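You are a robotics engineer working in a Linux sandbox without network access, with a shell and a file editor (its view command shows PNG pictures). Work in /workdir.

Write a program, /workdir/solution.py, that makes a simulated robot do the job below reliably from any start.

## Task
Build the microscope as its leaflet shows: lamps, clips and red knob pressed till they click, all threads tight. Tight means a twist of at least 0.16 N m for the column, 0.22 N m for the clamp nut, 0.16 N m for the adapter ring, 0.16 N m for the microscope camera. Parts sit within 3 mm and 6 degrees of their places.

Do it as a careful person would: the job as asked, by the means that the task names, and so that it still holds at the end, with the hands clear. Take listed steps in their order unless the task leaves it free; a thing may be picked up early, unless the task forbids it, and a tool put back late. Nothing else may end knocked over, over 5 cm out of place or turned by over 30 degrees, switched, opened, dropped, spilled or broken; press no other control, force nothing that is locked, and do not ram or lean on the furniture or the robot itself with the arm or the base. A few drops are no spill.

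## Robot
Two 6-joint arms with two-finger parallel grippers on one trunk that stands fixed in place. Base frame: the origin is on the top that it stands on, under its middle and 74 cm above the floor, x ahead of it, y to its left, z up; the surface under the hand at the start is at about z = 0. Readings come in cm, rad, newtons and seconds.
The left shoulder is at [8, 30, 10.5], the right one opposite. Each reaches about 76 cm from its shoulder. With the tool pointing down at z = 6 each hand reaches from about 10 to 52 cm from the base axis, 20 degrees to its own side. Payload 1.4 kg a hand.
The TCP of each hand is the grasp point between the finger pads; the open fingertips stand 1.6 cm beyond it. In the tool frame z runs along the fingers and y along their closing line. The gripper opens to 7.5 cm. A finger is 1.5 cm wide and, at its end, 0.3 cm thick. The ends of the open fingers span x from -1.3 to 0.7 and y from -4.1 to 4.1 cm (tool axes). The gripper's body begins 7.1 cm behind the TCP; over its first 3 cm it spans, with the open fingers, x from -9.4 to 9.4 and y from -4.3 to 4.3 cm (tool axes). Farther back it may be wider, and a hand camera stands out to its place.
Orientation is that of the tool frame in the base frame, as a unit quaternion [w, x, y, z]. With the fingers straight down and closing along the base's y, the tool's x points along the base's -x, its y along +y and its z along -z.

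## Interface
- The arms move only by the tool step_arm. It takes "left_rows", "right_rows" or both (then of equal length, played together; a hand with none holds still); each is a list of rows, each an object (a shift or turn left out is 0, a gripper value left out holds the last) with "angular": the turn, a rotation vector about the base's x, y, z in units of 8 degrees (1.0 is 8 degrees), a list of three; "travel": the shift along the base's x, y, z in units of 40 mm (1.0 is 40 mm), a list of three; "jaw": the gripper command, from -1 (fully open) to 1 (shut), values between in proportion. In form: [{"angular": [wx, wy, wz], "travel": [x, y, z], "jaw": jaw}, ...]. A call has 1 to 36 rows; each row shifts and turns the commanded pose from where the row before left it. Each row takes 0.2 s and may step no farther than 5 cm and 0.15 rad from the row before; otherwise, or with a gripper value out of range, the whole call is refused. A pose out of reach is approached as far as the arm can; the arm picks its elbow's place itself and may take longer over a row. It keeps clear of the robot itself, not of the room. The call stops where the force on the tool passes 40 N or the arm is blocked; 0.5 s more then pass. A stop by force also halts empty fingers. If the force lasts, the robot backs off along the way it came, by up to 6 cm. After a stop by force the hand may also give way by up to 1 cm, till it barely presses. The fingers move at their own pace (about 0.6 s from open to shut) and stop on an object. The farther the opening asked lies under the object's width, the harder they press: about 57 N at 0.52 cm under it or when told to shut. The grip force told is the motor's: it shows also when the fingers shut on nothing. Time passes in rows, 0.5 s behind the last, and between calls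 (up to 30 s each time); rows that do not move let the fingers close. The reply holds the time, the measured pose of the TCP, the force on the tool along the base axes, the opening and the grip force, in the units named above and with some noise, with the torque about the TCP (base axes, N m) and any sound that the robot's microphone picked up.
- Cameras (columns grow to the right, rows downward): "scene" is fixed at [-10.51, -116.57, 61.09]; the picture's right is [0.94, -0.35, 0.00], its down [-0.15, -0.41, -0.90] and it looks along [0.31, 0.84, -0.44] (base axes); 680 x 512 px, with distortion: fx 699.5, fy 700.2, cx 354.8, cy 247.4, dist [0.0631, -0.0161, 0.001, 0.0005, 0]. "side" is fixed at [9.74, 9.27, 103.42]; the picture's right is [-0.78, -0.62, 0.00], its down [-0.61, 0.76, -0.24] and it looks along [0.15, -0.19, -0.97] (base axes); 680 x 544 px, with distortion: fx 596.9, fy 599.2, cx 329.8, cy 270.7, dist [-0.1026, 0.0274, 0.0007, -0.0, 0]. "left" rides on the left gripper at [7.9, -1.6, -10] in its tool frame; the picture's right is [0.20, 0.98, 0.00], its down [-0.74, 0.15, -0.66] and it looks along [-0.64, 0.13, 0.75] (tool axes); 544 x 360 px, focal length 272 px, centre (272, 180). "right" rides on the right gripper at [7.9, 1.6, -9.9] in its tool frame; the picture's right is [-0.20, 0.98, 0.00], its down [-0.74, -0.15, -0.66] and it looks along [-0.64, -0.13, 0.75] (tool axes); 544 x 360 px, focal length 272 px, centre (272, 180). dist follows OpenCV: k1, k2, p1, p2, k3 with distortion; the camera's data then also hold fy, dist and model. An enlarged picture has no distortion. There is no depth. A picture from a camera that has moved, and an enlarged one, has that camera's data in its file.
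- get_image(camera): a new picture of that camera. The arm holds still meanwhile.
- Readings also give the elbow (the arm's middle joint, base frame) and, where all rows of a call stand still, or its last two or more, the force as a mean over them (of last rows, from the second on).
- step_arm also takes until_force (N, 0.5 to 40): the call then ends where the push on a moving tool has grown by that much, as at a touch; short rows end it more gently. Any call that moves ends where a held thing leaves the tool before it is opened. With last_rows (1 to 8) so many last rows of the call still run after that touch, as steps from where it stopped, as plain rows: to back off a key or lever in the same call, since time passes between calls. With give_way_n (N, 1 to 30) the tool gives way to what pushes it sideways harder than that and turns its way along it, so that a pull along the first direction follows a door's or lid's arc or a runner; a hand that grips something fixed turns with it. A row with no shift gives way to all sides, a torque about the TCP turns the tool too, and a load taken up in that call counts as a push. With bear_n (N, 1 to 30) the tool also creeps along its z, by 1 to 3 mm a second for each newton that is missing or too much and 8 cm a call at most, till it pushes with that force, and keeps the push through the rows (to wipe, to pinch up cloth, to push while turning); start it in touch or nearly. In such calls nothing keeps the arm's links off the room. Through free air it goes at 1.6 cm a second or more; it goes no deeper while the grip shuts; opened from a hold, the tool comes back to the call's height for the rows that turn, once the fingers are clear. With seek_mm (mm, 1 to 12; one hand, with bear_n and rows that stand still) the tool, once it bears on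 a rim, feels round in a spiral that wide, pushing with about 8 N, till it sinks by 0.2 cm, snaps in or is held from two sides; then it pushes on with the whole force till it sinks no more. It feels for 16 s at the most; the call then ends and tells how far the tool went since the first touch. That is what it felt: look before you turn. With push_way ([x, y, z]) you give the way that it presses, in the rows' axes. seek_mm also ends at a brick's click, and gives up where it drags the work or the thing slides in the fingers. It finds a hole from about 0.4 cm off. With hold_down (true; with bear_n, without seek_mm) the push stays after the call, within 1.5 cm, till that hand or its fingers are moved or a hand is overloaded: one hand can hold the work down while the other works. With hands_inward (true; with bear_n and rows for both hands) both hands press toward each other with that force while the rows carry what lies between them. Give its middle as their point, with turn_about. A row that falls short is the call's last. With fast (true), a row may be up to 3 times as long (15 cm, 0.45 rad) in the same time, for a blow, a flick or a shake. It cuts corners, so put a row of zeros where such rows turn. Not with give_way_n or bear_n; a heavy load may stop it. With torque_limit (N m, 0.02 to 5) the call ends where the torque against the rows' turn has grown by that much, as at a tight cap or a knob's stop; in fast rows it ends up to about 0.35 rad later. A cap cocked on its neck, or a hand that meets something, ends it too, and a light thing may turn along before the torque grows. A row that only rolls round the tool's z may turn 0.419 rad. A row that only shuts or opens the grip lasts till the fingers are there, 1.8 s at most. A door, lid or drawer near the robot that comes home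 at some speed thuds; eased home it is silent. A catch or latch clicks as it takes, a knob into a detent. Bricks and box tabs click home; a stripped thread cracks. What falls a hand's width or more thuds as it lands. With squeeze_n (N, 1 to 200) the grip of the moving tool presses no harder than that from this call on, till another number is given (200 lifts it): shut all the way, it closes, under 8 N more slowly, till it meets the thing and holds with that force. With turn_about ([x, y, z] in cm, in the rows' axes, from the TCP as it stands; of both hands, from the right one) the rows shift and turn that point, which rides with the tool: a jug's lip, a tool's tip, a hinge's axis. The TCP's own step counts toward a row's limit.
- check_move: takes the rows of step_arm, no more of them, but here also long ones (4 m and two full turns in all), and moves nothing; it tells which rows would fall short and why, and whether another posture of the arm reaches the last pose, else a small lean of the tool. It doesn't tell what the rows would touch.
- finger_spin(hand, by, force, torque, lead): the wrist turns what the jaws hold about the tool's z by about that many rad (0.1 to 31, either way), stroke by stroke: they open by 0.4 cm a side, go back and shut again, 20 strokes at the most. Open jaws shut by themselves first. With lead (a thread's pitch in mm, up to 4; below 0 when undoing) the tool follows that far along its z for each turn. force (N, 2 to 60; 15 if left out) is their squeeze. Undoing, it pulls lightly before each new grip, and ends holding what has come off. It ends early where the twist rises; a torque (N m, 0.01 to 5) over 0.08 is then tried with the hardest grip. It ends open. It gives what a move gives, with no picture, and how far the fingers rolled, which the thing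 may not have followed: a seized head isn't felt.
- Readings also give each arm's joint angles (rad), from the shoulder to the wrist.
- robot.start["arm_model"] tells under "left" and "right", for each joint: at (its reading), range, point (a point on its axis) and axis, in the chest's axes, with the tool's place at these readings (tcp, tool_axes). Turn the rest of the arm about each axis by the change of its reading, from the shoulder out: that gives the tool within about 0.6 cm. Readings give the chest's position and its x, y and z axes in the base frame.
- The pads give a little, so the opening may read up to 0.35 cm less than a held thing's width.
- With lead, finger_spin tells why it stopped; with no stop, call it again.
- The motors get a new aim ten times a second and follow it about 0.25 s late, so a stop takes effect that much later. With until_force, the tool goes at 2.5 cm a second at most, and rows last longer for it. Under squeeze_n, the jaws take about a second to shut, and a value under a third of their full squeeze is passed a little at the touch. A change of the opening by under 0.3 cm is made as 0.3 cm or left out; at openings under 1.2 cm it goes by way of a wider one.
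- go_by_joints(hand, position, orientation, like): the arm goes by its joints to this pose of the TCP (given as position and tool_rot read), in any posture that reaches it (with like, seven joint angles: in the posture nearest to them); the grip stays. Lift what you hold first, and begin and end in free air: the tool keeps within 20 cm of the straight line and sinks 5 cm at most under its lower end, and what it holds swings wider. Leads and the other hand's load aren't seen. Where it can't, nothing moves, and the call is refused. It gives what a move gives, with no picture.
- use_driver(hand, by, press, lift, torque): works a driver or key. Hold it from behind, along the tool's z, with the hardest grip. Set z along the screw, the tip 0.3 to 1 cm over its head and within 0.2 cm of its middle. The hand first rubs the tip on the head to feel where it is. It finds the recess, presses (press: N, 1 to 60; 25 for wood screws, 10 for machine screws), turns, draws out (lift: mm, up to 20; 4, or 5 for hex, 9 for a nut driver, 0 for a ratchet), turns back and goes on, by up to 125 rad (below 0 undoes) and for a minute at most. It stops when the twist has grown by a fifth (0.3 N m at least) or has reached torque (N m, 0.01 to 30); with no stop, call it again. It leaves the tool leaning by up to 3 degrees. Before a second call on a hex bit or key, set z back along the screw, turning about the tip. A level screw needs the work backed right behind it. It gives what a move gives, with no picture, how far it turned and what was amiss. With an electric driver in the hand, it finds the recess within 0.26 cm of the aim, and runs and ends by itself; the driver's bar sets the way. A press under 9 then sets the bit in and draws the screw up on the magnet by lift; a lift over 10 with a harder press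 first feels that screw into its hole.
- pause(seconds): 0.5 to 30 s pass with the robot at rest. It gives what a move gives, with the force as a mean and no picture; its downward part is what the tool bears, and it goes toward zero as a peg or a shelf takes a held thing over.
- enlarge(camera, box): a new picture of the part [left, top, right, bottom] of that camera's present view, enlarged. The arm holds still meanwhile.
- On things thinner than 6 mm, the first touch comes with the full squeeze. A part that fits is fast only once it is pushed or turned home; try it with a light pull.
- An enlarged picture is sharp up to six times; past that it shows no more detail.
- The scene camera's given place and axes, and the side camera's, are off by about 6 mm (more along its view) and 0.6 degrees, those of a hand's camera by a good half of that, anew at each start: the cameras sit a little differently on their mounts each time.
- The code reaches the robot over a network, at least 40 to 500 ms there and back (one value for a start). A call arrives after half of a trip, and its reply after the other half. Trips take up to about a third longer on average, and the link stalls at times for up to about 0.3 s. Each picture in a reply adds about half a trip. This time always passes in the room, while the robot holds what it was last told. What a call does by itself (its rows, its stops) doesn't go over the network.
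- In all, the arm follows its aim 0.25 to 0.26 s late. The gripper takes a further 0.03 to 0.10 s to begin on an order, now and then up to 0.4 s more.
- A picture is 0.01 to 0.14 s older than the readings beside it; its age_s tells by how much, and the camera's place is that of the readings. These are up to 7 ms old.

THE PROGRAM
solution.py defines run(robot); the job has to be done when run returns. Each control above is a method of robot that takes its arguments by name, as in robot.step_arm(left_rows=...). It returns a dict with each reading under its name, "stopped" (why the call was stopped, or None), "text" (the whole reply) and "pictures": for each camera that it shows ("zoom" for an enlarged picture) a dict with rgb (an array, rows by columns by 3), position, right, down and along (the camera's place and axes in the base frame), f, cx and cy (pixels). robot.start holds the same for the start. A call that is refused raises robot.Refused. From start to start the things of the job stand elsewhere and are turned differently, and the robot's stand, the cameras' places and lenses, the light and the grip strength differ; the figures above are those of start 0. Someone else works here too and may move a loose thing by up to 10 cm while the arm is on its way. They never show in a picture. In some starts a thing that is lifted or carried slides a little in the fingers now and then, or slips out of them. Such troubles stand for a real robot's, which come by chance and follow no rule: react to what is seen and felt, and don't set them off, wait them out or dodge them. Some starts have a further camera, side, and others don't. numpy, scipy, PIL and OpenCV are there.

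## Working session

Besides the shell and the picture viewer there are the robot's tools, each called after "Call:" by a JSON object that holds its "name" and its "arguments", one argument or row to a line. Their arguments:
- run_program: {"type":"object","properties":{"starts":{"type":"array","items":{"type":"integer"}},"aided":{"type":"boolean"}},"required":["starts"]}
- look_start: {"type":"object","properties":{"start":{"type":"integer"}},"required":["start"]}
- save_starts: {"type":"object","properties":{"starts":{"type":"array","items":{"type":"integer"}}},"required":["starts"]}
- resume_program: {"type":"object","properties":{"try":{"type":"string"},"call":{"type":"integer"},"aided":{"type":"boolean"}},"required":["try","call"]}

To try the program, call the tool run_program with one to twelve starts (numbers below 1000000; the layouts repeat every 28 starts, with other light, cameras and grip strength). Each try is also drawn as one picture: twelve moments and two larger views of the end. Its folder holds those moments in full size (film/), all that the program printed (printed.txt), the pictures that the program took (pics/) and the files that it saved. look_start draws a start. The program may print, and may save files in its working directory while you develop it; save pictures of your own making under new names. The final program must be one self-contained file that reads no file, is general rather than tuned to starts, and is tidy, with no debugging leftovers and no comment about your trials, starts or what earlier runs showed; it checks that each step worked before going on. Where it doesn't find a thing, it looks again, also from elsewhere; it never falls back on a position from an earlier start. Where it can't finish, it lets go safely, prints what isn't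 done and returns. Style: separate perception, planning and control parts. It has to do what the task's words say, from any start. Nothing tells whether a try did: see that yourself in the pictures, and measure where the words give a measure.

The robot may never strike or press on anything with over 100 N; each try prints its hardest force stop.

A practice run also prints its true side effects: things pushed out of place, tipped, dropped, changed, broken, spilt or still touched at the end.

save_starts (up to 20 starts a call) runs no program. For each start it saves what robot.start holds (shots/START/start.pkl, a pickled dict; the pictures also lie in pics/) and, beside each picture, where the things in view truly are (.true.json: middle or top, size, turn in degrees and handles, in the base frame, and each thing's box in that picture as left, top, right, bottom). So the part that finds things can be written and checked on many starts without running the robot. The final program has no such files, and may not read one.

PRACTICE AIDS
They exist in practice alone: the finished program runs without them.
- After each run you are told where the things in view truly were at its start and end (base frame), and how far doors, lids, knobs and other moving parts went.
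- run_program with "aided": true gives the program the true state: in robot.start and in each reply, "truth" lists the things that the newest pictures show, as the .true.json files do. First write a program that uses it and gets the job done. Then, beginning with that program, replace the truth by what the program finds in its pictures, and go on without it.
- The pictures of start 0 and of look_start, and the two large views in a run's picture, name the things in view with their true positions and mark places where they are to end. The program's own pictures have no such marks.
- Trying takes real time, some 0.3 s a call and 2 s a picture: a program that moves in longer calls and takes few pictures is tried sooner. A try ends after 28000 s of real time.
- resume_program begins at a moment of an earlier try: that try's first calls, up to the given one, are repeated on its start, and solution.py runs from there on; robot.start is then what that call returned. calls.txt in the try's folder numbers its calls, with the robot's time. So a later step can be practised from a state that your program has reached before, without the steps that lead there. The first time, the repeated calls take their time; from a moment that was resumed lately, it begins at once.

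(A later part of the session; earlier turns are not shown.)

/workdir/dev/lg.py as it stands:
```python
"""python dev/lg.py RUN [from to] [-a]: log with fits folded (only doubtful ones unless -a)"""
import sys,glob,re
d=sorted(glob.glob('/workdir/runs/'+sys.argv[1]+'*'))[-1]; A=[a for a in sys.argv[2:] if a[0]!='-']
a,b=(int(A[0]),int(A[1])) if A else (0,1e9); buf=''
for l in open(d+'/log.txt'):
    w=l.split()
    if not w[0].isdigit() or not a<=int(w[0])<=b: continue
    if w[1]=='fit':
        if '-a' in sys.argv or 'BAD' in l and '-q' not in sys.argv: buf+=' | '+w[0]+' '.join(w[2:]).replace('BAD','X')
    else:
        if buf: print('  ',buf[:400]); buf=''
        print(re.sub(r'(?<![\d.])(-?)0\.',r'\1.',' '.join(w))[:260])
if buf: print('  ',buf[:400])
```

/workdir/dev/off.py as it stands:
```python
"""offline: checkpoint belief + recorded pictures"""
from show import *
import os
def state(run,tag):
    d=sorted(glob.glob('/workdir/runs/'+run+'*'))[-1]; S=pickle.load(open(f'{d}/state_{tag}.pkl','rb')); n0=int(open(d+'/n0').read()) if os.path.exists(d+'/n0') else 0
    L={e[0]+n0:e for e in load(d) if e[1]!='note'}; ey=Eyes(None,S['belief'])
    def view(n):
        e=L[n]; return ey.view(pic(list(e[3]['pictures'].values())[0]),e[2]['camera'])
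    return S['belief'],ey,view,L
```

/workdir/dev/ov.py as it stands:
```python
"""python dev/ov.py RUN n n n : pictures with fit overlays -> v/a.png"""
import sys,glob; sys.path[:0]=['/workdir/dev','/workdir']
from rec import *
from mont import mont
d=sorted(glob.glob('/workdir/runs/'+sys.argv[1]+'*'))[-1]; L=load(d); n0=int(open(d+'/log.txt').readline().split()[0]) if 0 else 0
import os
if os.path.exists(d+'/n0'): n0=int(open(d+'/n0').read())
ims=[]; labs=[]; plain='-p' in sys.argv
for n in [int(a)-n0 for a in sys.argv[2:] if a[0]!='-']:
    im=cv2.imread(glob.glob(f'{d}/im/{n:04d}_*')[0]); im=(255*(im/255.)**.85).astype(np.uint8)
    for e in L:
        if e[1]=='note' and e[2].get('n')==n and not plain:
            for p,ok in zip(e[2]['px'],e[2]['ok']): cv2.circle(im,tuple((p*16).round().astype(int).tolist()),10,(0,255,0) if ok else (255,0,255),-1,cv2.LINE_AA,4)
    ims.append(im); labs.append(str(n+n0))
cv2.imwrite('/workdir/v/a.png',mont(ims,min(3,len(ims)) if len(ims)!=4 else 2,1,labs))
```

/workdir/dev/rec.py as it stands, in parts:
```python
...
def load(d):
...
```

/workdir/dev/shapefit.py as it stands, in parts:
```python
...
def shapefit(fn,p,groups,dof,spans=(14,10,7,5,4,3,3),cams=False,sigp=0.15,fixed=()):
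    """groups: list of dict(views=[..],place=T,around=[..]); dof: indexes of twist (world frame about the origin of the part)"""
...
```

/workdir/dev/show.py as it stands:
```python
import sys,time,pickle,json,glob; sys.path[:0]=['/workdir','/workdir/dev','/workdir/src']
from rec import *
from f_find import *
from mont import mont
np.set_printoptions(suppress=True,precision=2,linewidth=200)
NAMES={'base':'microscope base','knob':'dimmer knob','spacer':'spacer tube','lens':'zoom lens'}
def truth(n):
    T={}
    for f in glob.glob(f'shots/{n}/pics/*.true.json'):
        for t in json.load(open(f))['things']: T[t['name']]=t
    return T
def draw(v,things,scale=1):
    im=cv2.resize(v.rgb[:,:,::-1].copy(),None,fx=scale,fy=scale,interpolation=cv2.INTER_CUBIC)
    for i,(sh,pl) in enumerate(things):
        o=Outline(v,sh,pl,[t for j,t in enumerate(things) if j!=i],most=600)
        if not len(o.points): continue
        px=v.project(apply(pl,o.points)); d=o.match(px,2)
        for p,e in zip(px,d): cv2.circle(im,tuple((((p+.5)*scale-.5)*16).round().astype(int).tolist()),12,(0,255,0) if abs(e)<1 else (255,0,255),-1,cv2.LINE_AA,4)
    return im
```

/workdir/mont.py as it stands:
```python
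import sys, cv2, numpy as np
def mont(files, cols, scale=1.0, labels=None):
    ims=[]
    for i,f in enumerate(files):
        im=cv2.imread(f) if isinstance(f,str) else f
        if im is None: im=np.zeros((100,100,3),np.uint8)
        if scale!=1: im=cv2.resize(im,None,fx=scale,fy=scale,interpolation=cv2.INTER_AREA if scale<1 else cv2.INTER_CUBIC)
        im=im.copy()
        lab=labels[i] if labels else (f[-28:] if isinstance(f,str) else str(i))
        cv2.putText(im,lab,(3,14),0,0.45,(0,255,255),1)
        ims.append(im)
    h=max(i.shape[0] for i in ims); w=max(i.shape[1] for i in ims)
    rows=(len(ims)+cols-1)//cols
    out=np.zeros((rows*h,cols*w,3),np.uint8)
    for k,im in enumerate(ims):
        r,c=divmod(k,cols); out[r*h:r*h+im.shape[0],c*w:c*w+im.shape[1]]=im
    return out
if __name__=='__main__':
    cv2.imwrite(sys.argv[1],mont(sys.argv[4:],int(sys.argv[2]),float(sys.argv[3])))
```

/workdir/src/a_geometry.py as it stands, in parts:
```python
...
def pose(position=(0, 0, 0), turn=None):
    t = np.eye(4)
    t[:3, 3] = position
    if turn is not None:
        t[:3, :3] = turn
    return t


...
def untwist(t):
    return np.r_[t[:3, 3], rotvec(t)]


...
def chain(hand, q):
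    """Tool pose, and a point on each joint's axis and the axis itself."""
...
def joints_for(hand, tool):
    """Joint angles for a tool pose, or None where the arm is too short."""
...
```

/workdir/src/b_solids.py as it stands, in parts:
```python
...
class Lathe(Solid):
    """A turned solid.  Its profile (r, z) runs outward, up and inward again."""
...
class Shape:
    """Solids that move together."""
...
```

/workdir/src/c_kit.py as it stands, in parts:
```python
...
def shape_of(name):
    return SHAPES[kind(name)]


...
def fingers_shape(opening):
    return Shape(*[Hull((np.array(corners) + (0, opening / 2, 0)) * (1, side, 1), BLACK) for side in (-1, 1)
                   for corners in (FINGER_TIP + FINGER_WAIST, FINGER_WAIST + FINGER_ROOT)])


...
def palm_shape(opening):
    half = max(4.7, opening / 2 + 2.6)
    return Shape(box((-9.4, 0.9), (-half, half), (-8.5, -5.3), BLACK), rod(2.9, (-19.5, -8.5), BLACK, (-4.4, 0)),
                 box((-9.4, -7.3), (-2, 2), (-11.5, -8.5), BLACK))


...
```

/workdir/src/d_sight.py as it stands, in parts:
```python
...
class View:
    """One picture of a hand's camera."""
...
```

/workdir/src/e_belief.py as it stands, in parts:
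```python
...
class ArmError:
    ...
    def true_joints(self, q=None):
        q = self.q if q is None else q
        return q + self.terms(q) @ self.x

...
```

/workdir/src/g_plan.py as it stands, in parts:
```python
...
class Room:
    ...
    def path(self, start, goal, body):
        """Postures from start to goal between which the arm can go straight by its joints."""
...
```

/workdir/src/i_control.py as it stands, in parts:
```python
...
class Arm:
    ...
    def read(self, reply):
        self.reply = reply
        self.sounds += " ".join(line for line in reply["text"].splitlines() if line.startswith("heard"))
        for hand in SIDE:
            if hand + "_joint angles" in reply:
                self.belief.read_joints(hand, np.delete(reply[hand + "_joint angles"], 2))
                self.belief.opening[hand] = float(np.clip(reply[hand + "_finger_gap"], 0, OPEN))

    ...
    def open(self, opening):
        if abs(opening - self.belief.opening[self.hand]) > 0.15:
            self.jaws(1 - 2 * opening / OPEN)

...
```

View /workdir/v/a.png

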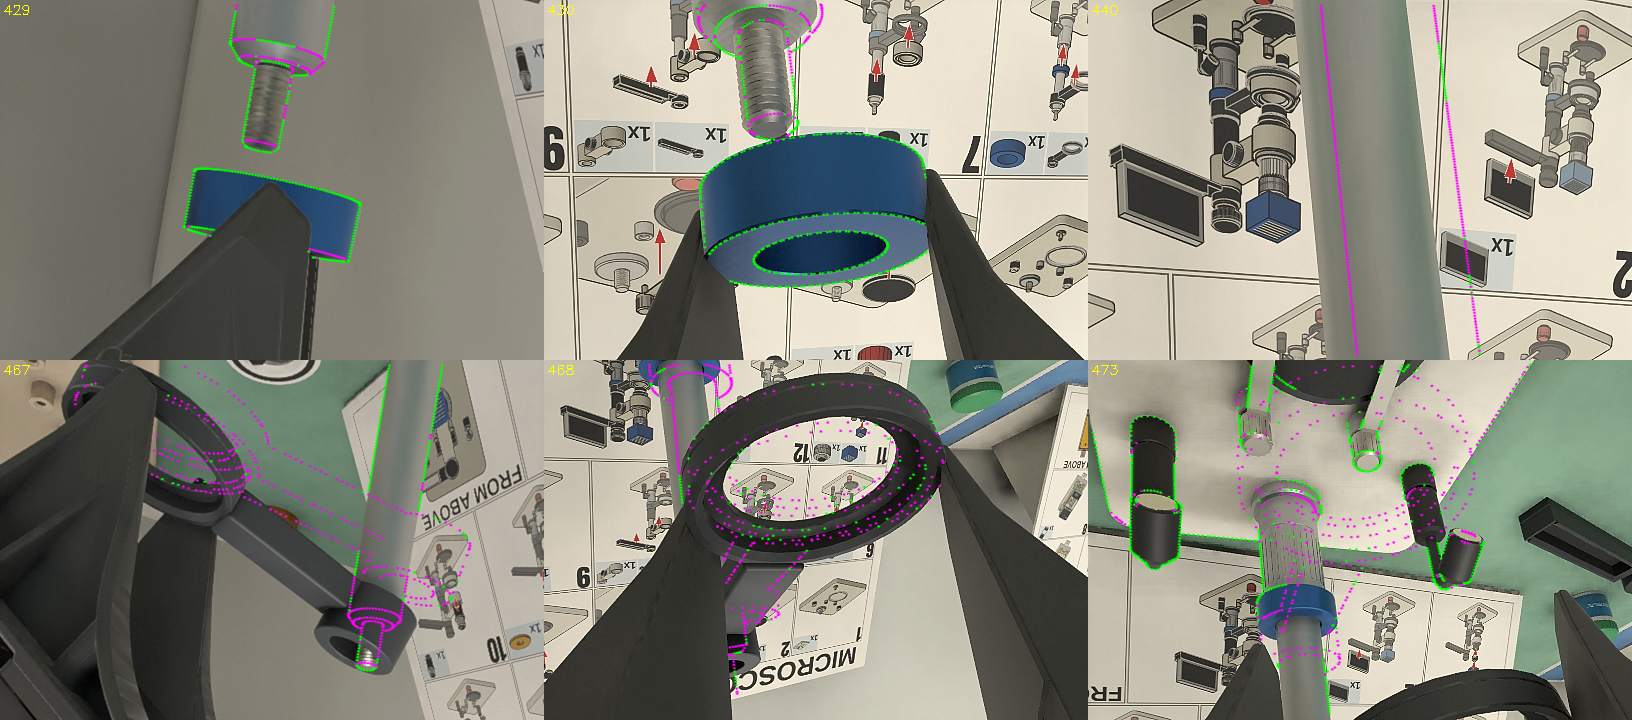

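```bash
cd /workdir && python dev/lg.py 022 411 465 -a | cut -c1-420; python dev/ov.py 022 461 462 459 429 -p; cat dev/shapefit.py; cat t8.py | head -60
```

```text
    | 411r collar 300 0.80/1.4
411 in hand [-.02 -.18 .01 -.88 .79 -.06] force [-.1 .6 -.1]
    | 413r collar 150 0.92/0.4 | 414r column 193 0.51/0.8 X | 414r collar 300 0.99/0.7
414 own [-.5 .52 16.65 .8 -.7 .01]
    | 416l column 82 0.77/1.5 | 416l monitor 48 0.94/1.8 | 416l collar 41 0.88/1.1 | 417l column 278 0.65/1.1 | 417l collar 220 0.85/2.2
417 both [-.53 .78 16.07 .34 -.87 .16]
    | 419l column 248 0.63/1.2 | 419l collar 254 0.82/1.8 | 420r column 206 0.45/3.7 X | 420r collar 300 1.00/1.7
423 aligned [ .05 .54 15.61 .8 .07 -.12]
    | 424l column 287 0.65/0.9 | 424l collar 206 0.86/1.9 | 425r column 239 0.51/3.4 X | 425r collar 300 1.00/1.9
428 aligned [-.06 .54 15.72 .72 .12 .05]
    | 429l column 283 0.64/1.4 | 429l collar 203 0.88/1.5 | 430r column 241 0.50/3.3 X | 430r collar 300 1.00/1.5
433 aligned [ .02 .62 15.72 1.22 -.14 -.11]
434 lowered [-.04 .48 14.72 1.09 -.28 -.08] [ 1.3 -.6 .9]
435 nudged [-.01 -.19 13.09 -2.5 -.43 -.07] [ .56 -.2 .56]
436 down 7.90 [ .25 .07 12.84 6.1 -.8 -.42] [-5.22 -3.13 12.02]
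437 opened
    | 439l column 226 0.97/1.3 | 440r column 259 0.13/0.5 X
440 END collar [. . . . . .]
440 SAVED collar
440 TAKE lamp bracket right 28.00 120.00 .20 (0, -10.0) 2.14
    | 443r base 283 0.76/2.5 | 443r column 44 0.82/1.5 | 443r screen bracket 163 0.81/0.6 | 443r lamp bracket 300 0.99/0.9 | 443r lens 83 0.90/1.8 | 443r lamp 1 14 0.98/0.0 X | 443r plate 41 0.96/0.6 | 443r spacer 105 0.98/2.9 | 443r clip 1 58 0.95/0.6 | 443r clip 2 22 0.77/0.2 X | 443r adapter 91 0.79/0.6 | 443r nut 84 0.95/1.3 | 443r collar 42 0.90/0.8 | 444r lamp bracket 300 0.93/1.3 | 446r lamp b
450 at grasp [-.42 .2 .05 -. -.01 . ]
451 width 6.46 6.60
    | 453r lamp bracket 300 0.81/1.2
453 in hand [ .31 -.24 -.12 -.3 -.05 -.88] force [-.7 -.3 -1.1]
    | 455r column 75 0.84/1.3 | 455r screen bracket 196 0.99/2.1 | 455r lamp bracket 300 0.82/0.3 | 455r lens 163 0.80/1.1 | 455r lamp 1 93 0.94/1.4 | 455r collar 58 0.86/0.8 | 456r column 66 1.00/2.6 | 456r lamp bracket 300 0.82/0.6
456 own [-.5 .29 14.76 -.04 -1.14 -.04]
    | 458l tray 150 0.81/1.0 | 458l column 95 0.87/2.2 | 458l lamp bracket 180 0.96/1.1 | 458l monitor 71 0.62/0.4 X | 459l column 227 0.79/1.2 | 459l lamp bracket 300 0.92/2.5
459 both [-.39 .24 14.78 -.02 -.99 -.15]
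    | 461l column 212 0.82/0.8 | 461l lamp bracket 300 0.90/3.0 | 462r column 79 0.95/0.9 | 462r lamp bracket 300 0.79/1.2
464 aligned [-.04 .01 14.32 -.22 .23 .07]
465 lowered [ . .02 12.95 -.52 -.03 .02] [ 1.1 .8 -.2]
from off import *
from scipy.spatial import cKDTree
def shapefit(fn,p,groups,dof,spans=(14,10,7,5,4,3,3),cams=False,sigp=0.15,fixed=()):
    """groups: list of dict(views=[..],place=T,around=[..]); dof: indexes of twist (world frame about the origin of the part)"""
    fn(p); keys=[k for k in p if k not in fixed]; p0=dict(p)
    for span in spans:
        sh=fn(p); shs=[fn(dict(p,**{k:p[k]+1e-4})) for k in keys]; rows=[]; n=len(keys); blocks=[]
        for g in groups:
            g['i']=n; n+=len(dof)
            for v in g['views']:
                v.i=n; n+=6*cams
        A=np.zeros((n,n)); b=np.zeros(n); data=[]
        for g in groups:
            pl=g['place']
            for v in g['views']:
                o=Outline(v,sh,pl,g.get('around',()),most=900)
                if len(o.points)<5: continue
                W=apply(pl,o.points); px=v.project(W); d=o.match(px,span); ok=np.isfinite(d); J=np.zeros((len(W),n))
                eye=v.camera[:3,3]; sp=4*max(np.linalg.norm(apply(pl,sh.middle)-eye),5)/v.f
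                e0=sh.edges(pl,eye,sp)[0]; idx=cKDTree(e0).query(o.points)[1]
                for k,s2 in enumerate(shs):
                    e=s2.edges(pl,eye,sp)[0]; e=e[idx] if len(e)==len(e0) else e[cKDTree(e).query(o.points)[1]]
                    J[:,k]=np.clip(((v.project(apply(pl,e))-px)*o.normals).sum(1)/1e-4,-150,150)
                for j,k in enumerate(dof):
                    J[:,g['i']+j]=((v.project(apply(mv(pl,np.eye(6)[k]*1e-4),o.points))-px)*o.normals).sum(1)/1e-4
                if cams:
                    c=v.camera
                    for k in range(6):
                        v.camera=c@twist(np.eye(6)[k]*1e-4); J[:,v.i+k]=((v.project(W)-px)*o.normals).sum(1)/1e-4
                    v.camera=c
                data.append((J[ok],d[ok]))
        J=np.vstack([a for a,_ in data]); d=np.concatenate([a for _,a in data]); x=np.zeros(n)
        Pr=np.full(n,1.0); Pr[:len(keys)]=4/sigp**2; e=np.zeros(n); e[:len(keys)]=[p[k]-p0[k] for k in keys]
        for g in groups:
            for v in g['views']:
                if cams:
                    t=inv(v.told)@v.camera; e[v.i:v.i+6]=np.r_[t[:3,3],rotvec(t)]; Pr[v.i:v.i+6]=getattr(v,'prior',[4,4,2,3e4,3e4,3e4])
        for it in range(6):
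            w=1/(1+((d-J@x)/(0.3*span))**2)**2; H=J.T@(J*w[:,None])+np.diag(Pr); x=np.linalg.solve(H,J.T@(w*d)-Pr*e)
        for k,key in enumerate(keys): p[key]+=x[k]
        for g in groups:
            t=np.zeros(6); t[dof]=x[g['i']:g['i']+len(dof)]; g['place']=mv(g['place'],t)
            for v in g['views']:
                if cams: v.camera=v.camera@twist(x[v.i:v.i+6])
    sd=np.sqrt(np.diag(np.linalg.inv(H)))*3
    print(fn.__name__,'inl %.2f'%(abs(d-J@x)<1).mean(),' '.join('%s=%.2f%s'%(k,p[k],'?' if sd[i]>0.05 else '') for i,k in enumerate(keys)))
    return fn(p)
def mv(pl,x): return pose(pl[:3,3]+x[:3],rot(x[3:])@pl[:3,:3])
import sys; sys.path.insert(0,'dev')
from shapefit import *
def group(run,tag,name,ns):
    B,ey,view,L=state(run,tag); V=[]
    for n in ns:
        v=view(n); v.told=v.camera; v.prior=[400,400,400,1e5,1e5,1e5]; V.append(v)
    return dict(views=V,place=B.place(name),around=B.things([name]))
def lamp(p):
    d=lambda k,v: p.setdefault(k,v); nr=d('nr',.27); a=(0,0,d('z1',4.65)); b=(0,d('y2',-.28),d('z2',5.05)); c=(0,d('y3',-1.04),d('z3',5.34)); R=d('R',.75); H=d('H',1.95)
    return Shape(rod(d('r',.75),(0,d('h',2.32)),BLACK,bevel=d('b',.1)),rod(.3,(-1,0),BRASS),rod(nr,(p['h'],a[2]),BLACK),wire(a,b,nr,BLACK),wire(b,c,nr,BLACK),
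      Lathe([(0,0),(d('r0',.45),0),(R,d('c',.3)),(R,H),(d('f',.62),H),(0,H)],BLACK,c,rot(EX*d('ang',2.096)),paint={4:WHITE}))
def clip(p):
    d=lambda k,v: p.setdefault(k,v)
    return Shape(rod(d('r',.57),(0,d('h',1.25)),STEEL,bevel=d('b',.13)),rod(.2,(-.7,0),STEEL),
      Hull([(x,y,z+dz) for x in(-d('w',.36),p['w']) for y,z in((-.4,d('z0',.16)),(d('L',-4.22),d('z1',-.17))) for dz in(-.01,0)],STEEL))
G=[group('017','lamp 2','lamp 2',(244,245)),group('016','lamp 1','lamp 1',(195,196)),group('017','lamp 2','lamp 1',(244,))]
sh=shapefit(lamp,{},G,[5],spans=(6,5,4,3,3,2.5),cams=True); ims=[draw(v,[(sh,g['place'])]) for g in G[:2] for v in g['views']][:3]
G=[group('016','clip 1','clip 1',(123,124)),group('016','clip 2','clip 2',(158,159)),group('016','clip 2','clip 1',(158,159))]
sh=shapefit(clip,{},G,[5],spans=(6,5,4,3,3,2.5),cams=True); ims+=[draw(v,[(sh,g['place'])]) for g in G[:2] for v in g['views']][:3]
cv2.imwrite('v/a.png',mont(ims,3))
```

View /workdir/v/a.png

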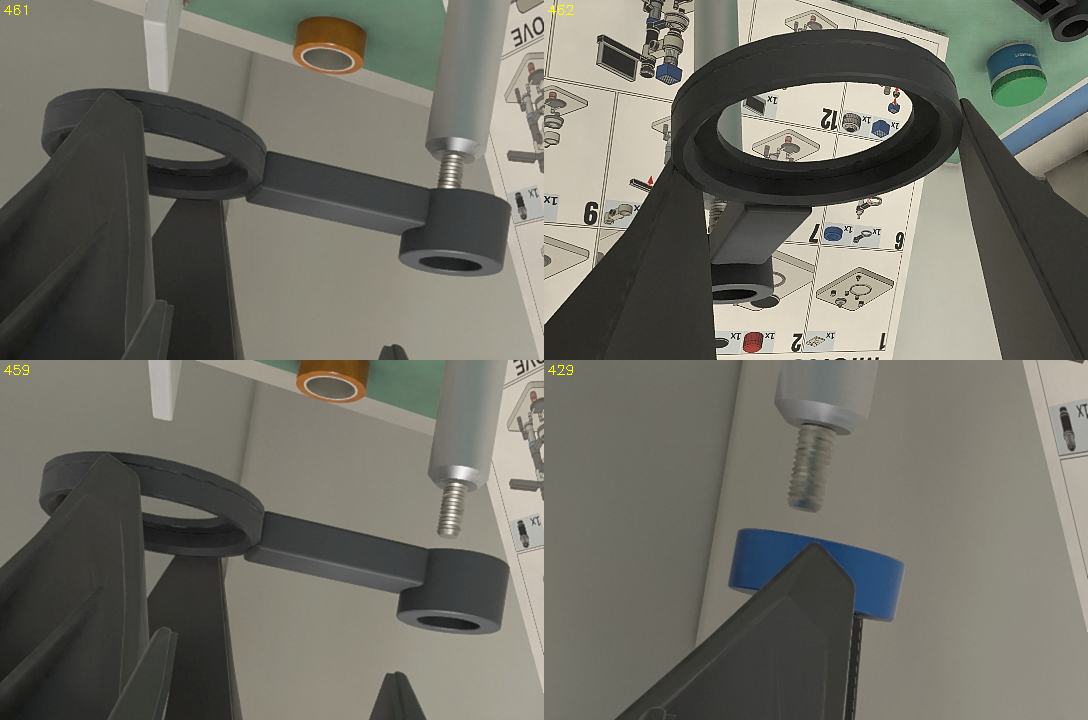

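```bash
cd /workdir && cat >> dev/shapefit.py <<'EOF'
def noted(run,name,ns,prior=(30,30,10,2e4,2e4,2e4)):
    """one group per picture, placed as the run fitted it"""
    d=sorted(glob.glob('/workdir/runs/'+run+'*'))[-1]; n0=int(open(d+'/n0').read()) if os.path.exists(d+'/n0') else 0; R=load(d); G=[]
    for n in ns:
        e=[e for e in R if e[0]==n-n0 and e[1]!='note'][0]; N={x[2]['name']:x[2] for x in R if x[1]=='note' and x[2].get('n')==n-n0}
        if name not in N: continue
        m=N[name]; hid=[(s,t) for t,o in m['tools'].values() for s in (fingers_shape(round(o,1)),palm_shape(round(o,1)))]
        v=View(pic(list(e[3]['pictures'].values())[0]),e[2]['camera'],m['camera'],hid); v.told=v.camera; v.prior=list(prior)
        G.append(dict(views=[v],place=m['place'],around=[(shape_of(k),x['place']) for k,x in N.items() if k!=name and x['share']>.6]))
    return G
EOF
cat > t8.py <<'EOF'
import sys; sys.path.insert(0,'dev')
from shapefit import *
def column(p):
    d=lambda k,v: p.setdefault(k,v)
    return Shape(Lathe([(0,0),(1.41,0),(1.41,4.97),(d('r',1.0),4.97),(p['r'],d('z1',17.9)),(d('r2',.72),d('z2',18.27)),(d('rs',.39),p['z2']),(p['rs'],d('z3',19.88)),(d('rt',.29),d('z4',19.98)),(0,p['z4'])],STEEL))
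G=noted('022','column',(414,417,419,420,424,425,429,430,459,461))
sh=shapefit(column,{},G,[],spans=(9,7,6,5,4,3,3,2.5),cams=True,fixed=('r','z4')); ims=[draw(v,[(sh,g['place'])]) for g in G for v in g['views']]
cv2.imwrite('v/a.png',mont([ims[i] for i in (1,6,7,8)],2))
print([(untwist(inv(g['views'][0].told)@g['views'][0].camera)*[1,1,1,57,57,57]).round(2) for g in G][-4:])
EOF
python t8.py
```

```text
column inl 0.80 z1=17.97 r2=0.69 z2=18.28 rs=0.37 z3=19.83 rt=0.31
[array([-0.  , -0.02, -0.1 , -0.07, -0.08,  0.26]), array([0.04, 0.03, 0.09, 0.17, 0.07, 0.2 ]), array([ 0.02, -0.02,  0.12,  0.06,  0.04, -0.08]), array([ 0.01, -0.01,  0.09,  0.08,  0.03, -0.04])]
```

View /workdir/v/a.png

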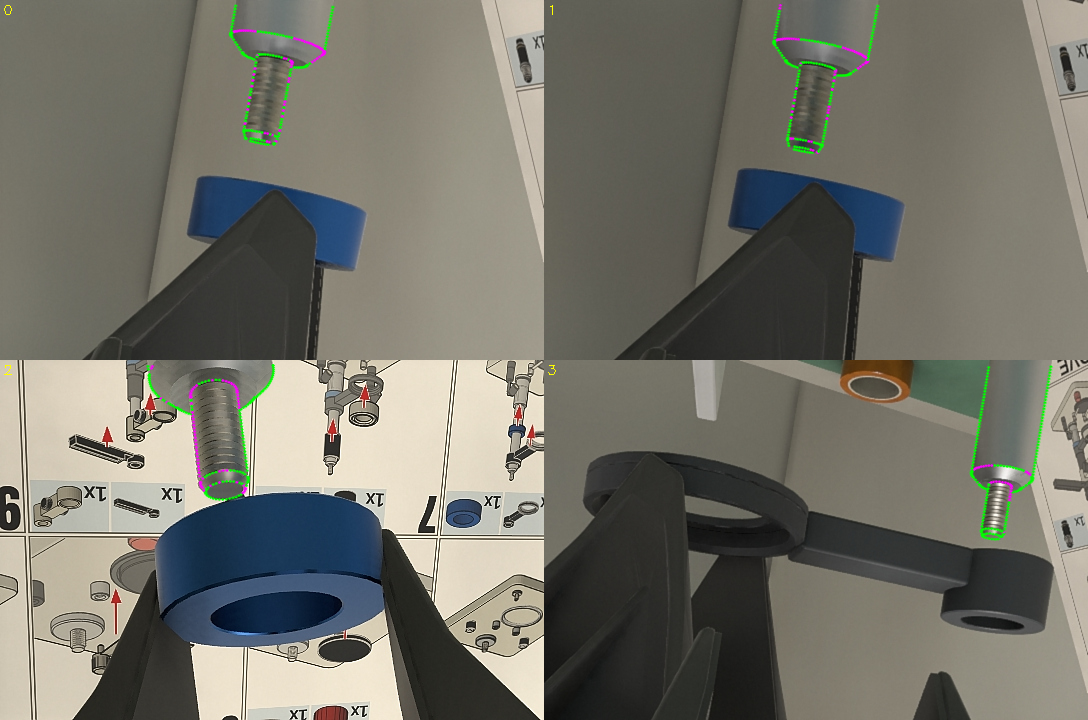

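```bash
cd /workdir && python - <<'EOF'
import sys; sys.path[:0]=['dev','src']
from off import *
from j_job import *
B,ey,view,L=state('022','column')
import pickle
S=pickle.load(open('runs/022_start0/state_column.pkl','rb')); aim=S['arms']['right'][0]
np.set_printoptions(precision=3,suppress=True,linewidth=200)
for n in range(S['call']+1,468):
    e=L[n]
    if e[1]=='step_arm' and 'right_rows' in e[2]:
        for w in e[2]['right_rows']: aim=pose(aim[:3,3]+4*np.array(w.get('travel',[0,0,0])),rot(np.array(w.get('angular',[0,0,0]))*8*DEG)@aim[:3,:3])
        q=np.delete(e[3]['right_joint angles'],2); qa=joints_for('right',aim)
        if n>411 and (n<437 or n>453): print(n,q,qa-q,aim[:3,3]-chain('right',q)[0][:3,3])
print(B.errors['right'].true_joints()-B.errors['right'].q)
EOF
```

```text
412 [0.572 0.623 0.513 1.443 1.669 0.086] [-0.011 -0.063  0.125 -0.058 -0.018 -0.005] [-0.343 -0.468 -0.37 ]
418 [0.567 0.581 0.653 1.374 1.667 0.091] [-0.013 -0.052  0.069 -0.029 -0.021 -0.008] [-0.409 -0.583  0.426]
421 [0.548 0.545 0.695 1.34  1.639 0.08 ] [-0.007 -0.044  0.057 -0.023 -0.014 -0.004] [-0.461 -0.409  0.373]
422 [0.553 0.543 0.696 1.34  1.642 0.082] [-0.008 -0.042  0.056 -0.021 -0.013 -0.004] [-0.428 -0.467  0.298]
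423 [0.555 0.541 0.703 1.337 1.644 0.084] [-0.007 -0.04   0.049 -0.016 -0.013 -0.005] [-0.467 -0.432  0.379]
426 [0.557 0.548 0.681 1.356 1.642 0.084] [-0.008 -0.048  0.073 -0.031 -0.011 -0.005] [-0.429 -0.485  0.137]
427 [0.555 0.55  0.686 1.349 1.642 0.084] [-0.006 -0.05   0.068 -0.032 -0.009 -0.006] [-0.411 -0.425  0.39 ]
428 [0.555 0.548 0.686 1.349 1.642 0.084] [-0.006 -0.048  0.068 -0.033 -0.008 -0.006] [-0.369 -0.441  0.304]
431 [0.555 0.548 0.684 1.349 1.642 0.084] [-0.007 -0.048  0.071 -0.033 -0.006 -0.006] [-0.354 -0.493  0.239]
432 [0.553 0.55  0.684 1.349 1.642 0.084] [-0.006 -0.05   0.071 -0.033 -0.005 -0.007] [-0.397 -0.474  0.328]
433 [0.555 0.534 0.714 1.326 1.648 0.084] [-0.008 -0.034  0.041 -0.01  -0.01  -0.007] [-0.409 -0.517  0.322]
434 [0.559 0.492 0.826 1.258 1.651 0.084] [-0.01  -0.037  0.057 -0.025 -0.012 -0.007] [-0.283 -0.513  0.039]
435 [0.559 0.511 0.84  1.288 1.651 0.084] [-0.009 -0.033  0.059 -0.015 -0.015 -0.007] [-0.55  -0.523 -0.259]
436 [0.559 0.311 1.215 0.962 1.665 0.08 ] [-0.009  0.042  0.082 -0.042 -0.026 -0.003] [-0.087 -0.007 -4.266]
454 [ 0.653  0.293  0.995  1.442  1.58  -0.012] [-0.011 -0.023  0.02  -0.011 -0.017 -0.003] [-0.14  -0.305  0.3  ]
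460 [ 0.646  0.274  1.061  1.401  1.571 -0.012] [-0.012 -0.026  0.02  -0.009 -0.016 -0.008] [-0.18  -0.388  0.408]
463 [ 0.634  0.25   1.082  1.389  1.555 -0.023] [-0.01  -0.027  0.018 -0.005 -0.015 -0.005] [-0.289 -0.379  0.465]
464 [ 0.632  0.251  1.072  1.398  1.548 -0.021] [-0.007 -0.03   0.028 -0.012 -0.008 -0.005] [-0.277 -0.389  0.308]
465 [ 0.632  0.23   1.155  1.342  1.55  -0.021] [-0.007 -0.035  0.034 -0.018 -0.01  -0.004] [-0.303 -0.362  0.353]
466 [ 0.644  0.024  1.707  0.796  1.539 -0.012] [-0.018  0.091  0.106 -0.017  0.002 -0.012] [-1.011 -1.671 -6.588]
[ 0.036 -0.003 -0.003 -0.058  0.015  0.031]
```

```bash
cd /workdir && cat > dev/drift.py <<'EOF'
"""python dev/drift.py RUN FROMRUN TAG hand: aim (accumulated rows) minus reading"""
import sys; sys.path[:0]=['/workdir/dev','/workdir/src']
from off import *
from j_job import *
import pickle
run,src,tag,h=sys.argv[1:5]
S=pickle.load(open(sorted(glob.glob(f'/workdir/runs/{src}*'))[-1]+f'/state_{tag}.pkl','rb')); aim=S['arms'][h][0]
d=sorted(glob.glob(f'/workdir/runs/{run}*'))[-1]; n0=int(open(d+'/n0').read()) if os.path.exists(d+'/n0') else 0
out=[]
for n,name,kw,r in load(d):
    if name=='step_arm' and h+'_rows' in kw and n+n0>S['call']:
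        for w in kw[h+'_rows']: aim=pose(aim[:3,3]+4*np.array(w.get('travel',[0,0,0])),rot(np.array(w.get('angular',[0,0,0]))*8*DEG)@aim[:3,:3])
        R=chain(h,np.delete(r[h+'_joint angles'],2))[0]
        if r['stopped']: aim=R
        x=[l for l in r['text'].split('\n') if not l.startswith(('left','right_','time','chest','right joint','stops'))]
        out.append('%d:%s%s'%(n+n0,','.join('%.1f'%v for v in aim[:3,3]-R[:3,3]),str(x)[:150] if x else ''))
print(' '.join(out[::int(sys.argv[5]) if len(sys.argv)>5 else 1]))
EOF
python dev/drift.py 022 017 column right | cut -c1-3300; grep -h "right hand\|left hand" -r runs/022_start0/calls.txt | head
```

```text
277:0.2,-0.4,0.6 278:-0.3,-0.4,0.2 281:-0.3,-0.4,0.2 283:-0.2,-0.5,-0.1 289:-0.0,-0.4,-0.2 291:-0.1,-0.3,-0.1 292:-1.6,-1.1,-2.4 293:-0.8,0.4,-1.5 294:-0.3,0.2,-0.1 295:-0.1,-0.1,-0.1 298:-0.0,-0.4,-0.1 300:-0.2,-0.3,-0.2 301:-1.8,-1.2,-2.6 302:-0.9,0.5,-1.5 303:-0.5,0.4,-0.2 304:-0.4,0.1,-0.2 307:-0.1,-0.4,-0.0 309:-0.1,-0.4,-0.0 310:-1.7,-1.2,-2.3 311:-0.9,0.5,-1.4 312:-0.4,0.4,-0.1 313:-0.2,-0.1,-0.1 316:-0.1,-0.4,-0.1 318:-0.1,-0.4,-0.1 319:-1.8,-1.2,-2.4 320:-0.9,0.6,-1.4 321:-0.5,0.4,-0.1 322:-0.4,-0.1,-0.1 325:-0.2,-0.3,-0.1 327:-0.1,-0.3,-0.1 328:-1.8,-1.2,-2.5 329:-0.9,0.5,-1.5 330:-0.5,0.4,-0.1 331:-0.3,0.1,-0.2 334:-0.2,-0.5,-0.1 336:-0.1,-0.4,-0.1 337:-1.8,-1.2,-2.4 338:-0.9,0.6,-1.5 339:-0.5,0.4,-0.2 340:-0.3,0.0,-0.2 343:-0.1,-0.5,-0.1 345:-0.1,-0.4,-0.1 346:-1.8,-1.2,-2.4 347:-1.0,0.7,-1.5 348:-0.5,0.5,-0.2 349:-0.4,-0.0,-0.2 352:-0.3,-0.4,-0.2 354:-0.1,-0.4,-0.1 355:-1.8,-1.2,-2.4 356:-0.9,0.6,-1.6 357:-0.5,0.5,-0.2 358:-0.5,-0.3,-0.2 361:-0.3,-0.4,-0.1 363:-0.2,-0.4,-0.0 364:-1.8,-1.2,-2.3 365:-0.9,0.6,-1.5 366:-0.5,0.5,-0.2 367:-0.5,-0.1,-0.3 370:-0.2,-0.5,-0.0 372:-0.0,-0.6,0.0 373:-1.9,-1.3,-2.4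 374:-1.1,0.9,-1.4 375:-0.7,0.8,-0.1 376:-0.4,0.0,-0.1 379:-0.2,-0.5,-0.1 381:-0.1,-0.4,-0.1 382:-2.6,-1.6,-2.4 383:-1.6,1.6,-1.6 384:-1.2,1.5,-0.2 385:-0.3,-0.1,-0.1 388:-0.1,-0.6,0.0 390:0.0,-0.4,-0.1 391:-2.7,-1.5,-2.5 392:-1.6,1.7,-1.5 393:-1.1,1.6,-0.3 394:-0.4,-0.0,-0.1 397:-0.4,-0.4,0.3 398:-0.6,-0.5,-0.1 399:-0.5,-0.4,0.0 400:-0.5,-0.5,0.0 403:-0.3,-0.2,-0.0 405:-0.5,-0.1,0.0 406:-0.6,-0.5,0.0 407:-0.6,-0.6,-0.0 408:-0.6,-0.7,-0.0 409:-0.6,-0.7,-0.0 410:-0.4,-0.3,0.5 412:-0.3,-0.5,-0.4 418:-0.4,-0.6,0.4 421:-0.5,-0.4,0.4 422:-0.4,-0.5,0.3 423:-0.5,-0.4,0.4 426:-0.4,-0.5,0.1 427:-0.4,-0.4,0.4 428:-0.4,-0.4,0.3 431:-0.4,-0.5,0.2 432:-0.4,-0.5,0.3 433:-0.4,-0.5,0.3 434:-0.3,-0.5,0.0 435:-0.5,-0.5,-0.3 436:-0.1,-0.0,-4.3 437:-0.4,-0.3,-0.5 438:-0.5,-0.4,0.4 441:-0.5,-0.5,0.3 442:-0.5,-0.5,-0.0 445:-0.2,-0.6,-0.2 447:-0.4,-0.5,-0.3 448:-0.6,-0.6,-0.1 449:-0.6,-0.6,0.3 450:-0.6,-0.6,0.2 451:-0.6,-0.5,0.1 452:-0.4,-0.1,0.7 454:-0.1,-0.3,0.3 460:-0.2,-0.4,0.4 463:-0.3,-0.4,0.5 464:-0.3,-0.4,0.3 465:-0.3,-0.4,0.4 466:-1.0,-1.7,-6.6 469:-1.2,-3.0,-7.9 470:0.0,0.0,0.0['stopped in row 1 (right hand): the force on the tool passed its limit at 40 N (the readings are from after the stop); the commanded pose is now the  471:-0.0,0.2,0.8 474:0.3,0.0,0.8 475:0.0,0.0,0.0['stopped in row 11 (right hand): the held thing left the tool; the commanded pose is now the measured one'] 477:-0.1,0.0,-0.1 480:0.1,0.3,0.1 482:0.0,0.2,-0.1 483:-0.1,0.1,-0.2 484:-0.1,-0.1,-0.3 485:0.1,0.0,-0.2 486:0.1,0.0,-0.2 487:0.1,0.2,0.6 489:0.1,0.2,0.1 495:0.0,-0.1,0.6 498:0.1,-0.2,0.5 499:0.0,-0.1,0.4 500:0.1,0.2,0.3 501:0.1,0.2,0.4['heard: thud'] 502:-0.0,0.2,0.5 505:0.1,0.2,0.4 506:-0.0,0.3,-0.2 509:0.0,0.3,-0.2 511:0.1,0.3,0.0 512:0.1,0.3,0.1 513:0.1,0.3,0.2 514:0.2,0.2,0.2 515:0.3,0.3,0.6 517:0.1,0.4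,0.1 523:0.3,0.3,0.1 526:0.3,0.4,0.1 527:0.3,0.3,0.1 528:0.1,0.2,-0.2 529:0.0,0.2,-0.2 530:0.2,0.3,0.6 531:0.2,0.2,0.6 532:0.1,0.2,0.5 535:0.1,0.2,0.3 536:0.0,0.2,-0.0 539:0.2,0.3,-0.1 541:0.1,0.2,0.0 542:0.1,0.3,0.0 543:0.1,0.3,0.0 544:0.8,0.3,0.9 546:0.5,0.2,0.6 552:0.4,0.2,1.1 555:0.4,0.2,1.1 556:0.4,0.2,1.2 557:0.3,0.3,1.2 558:0.5,0.4,1.1 561:0.4,0.4,1.0 562:0.7
```

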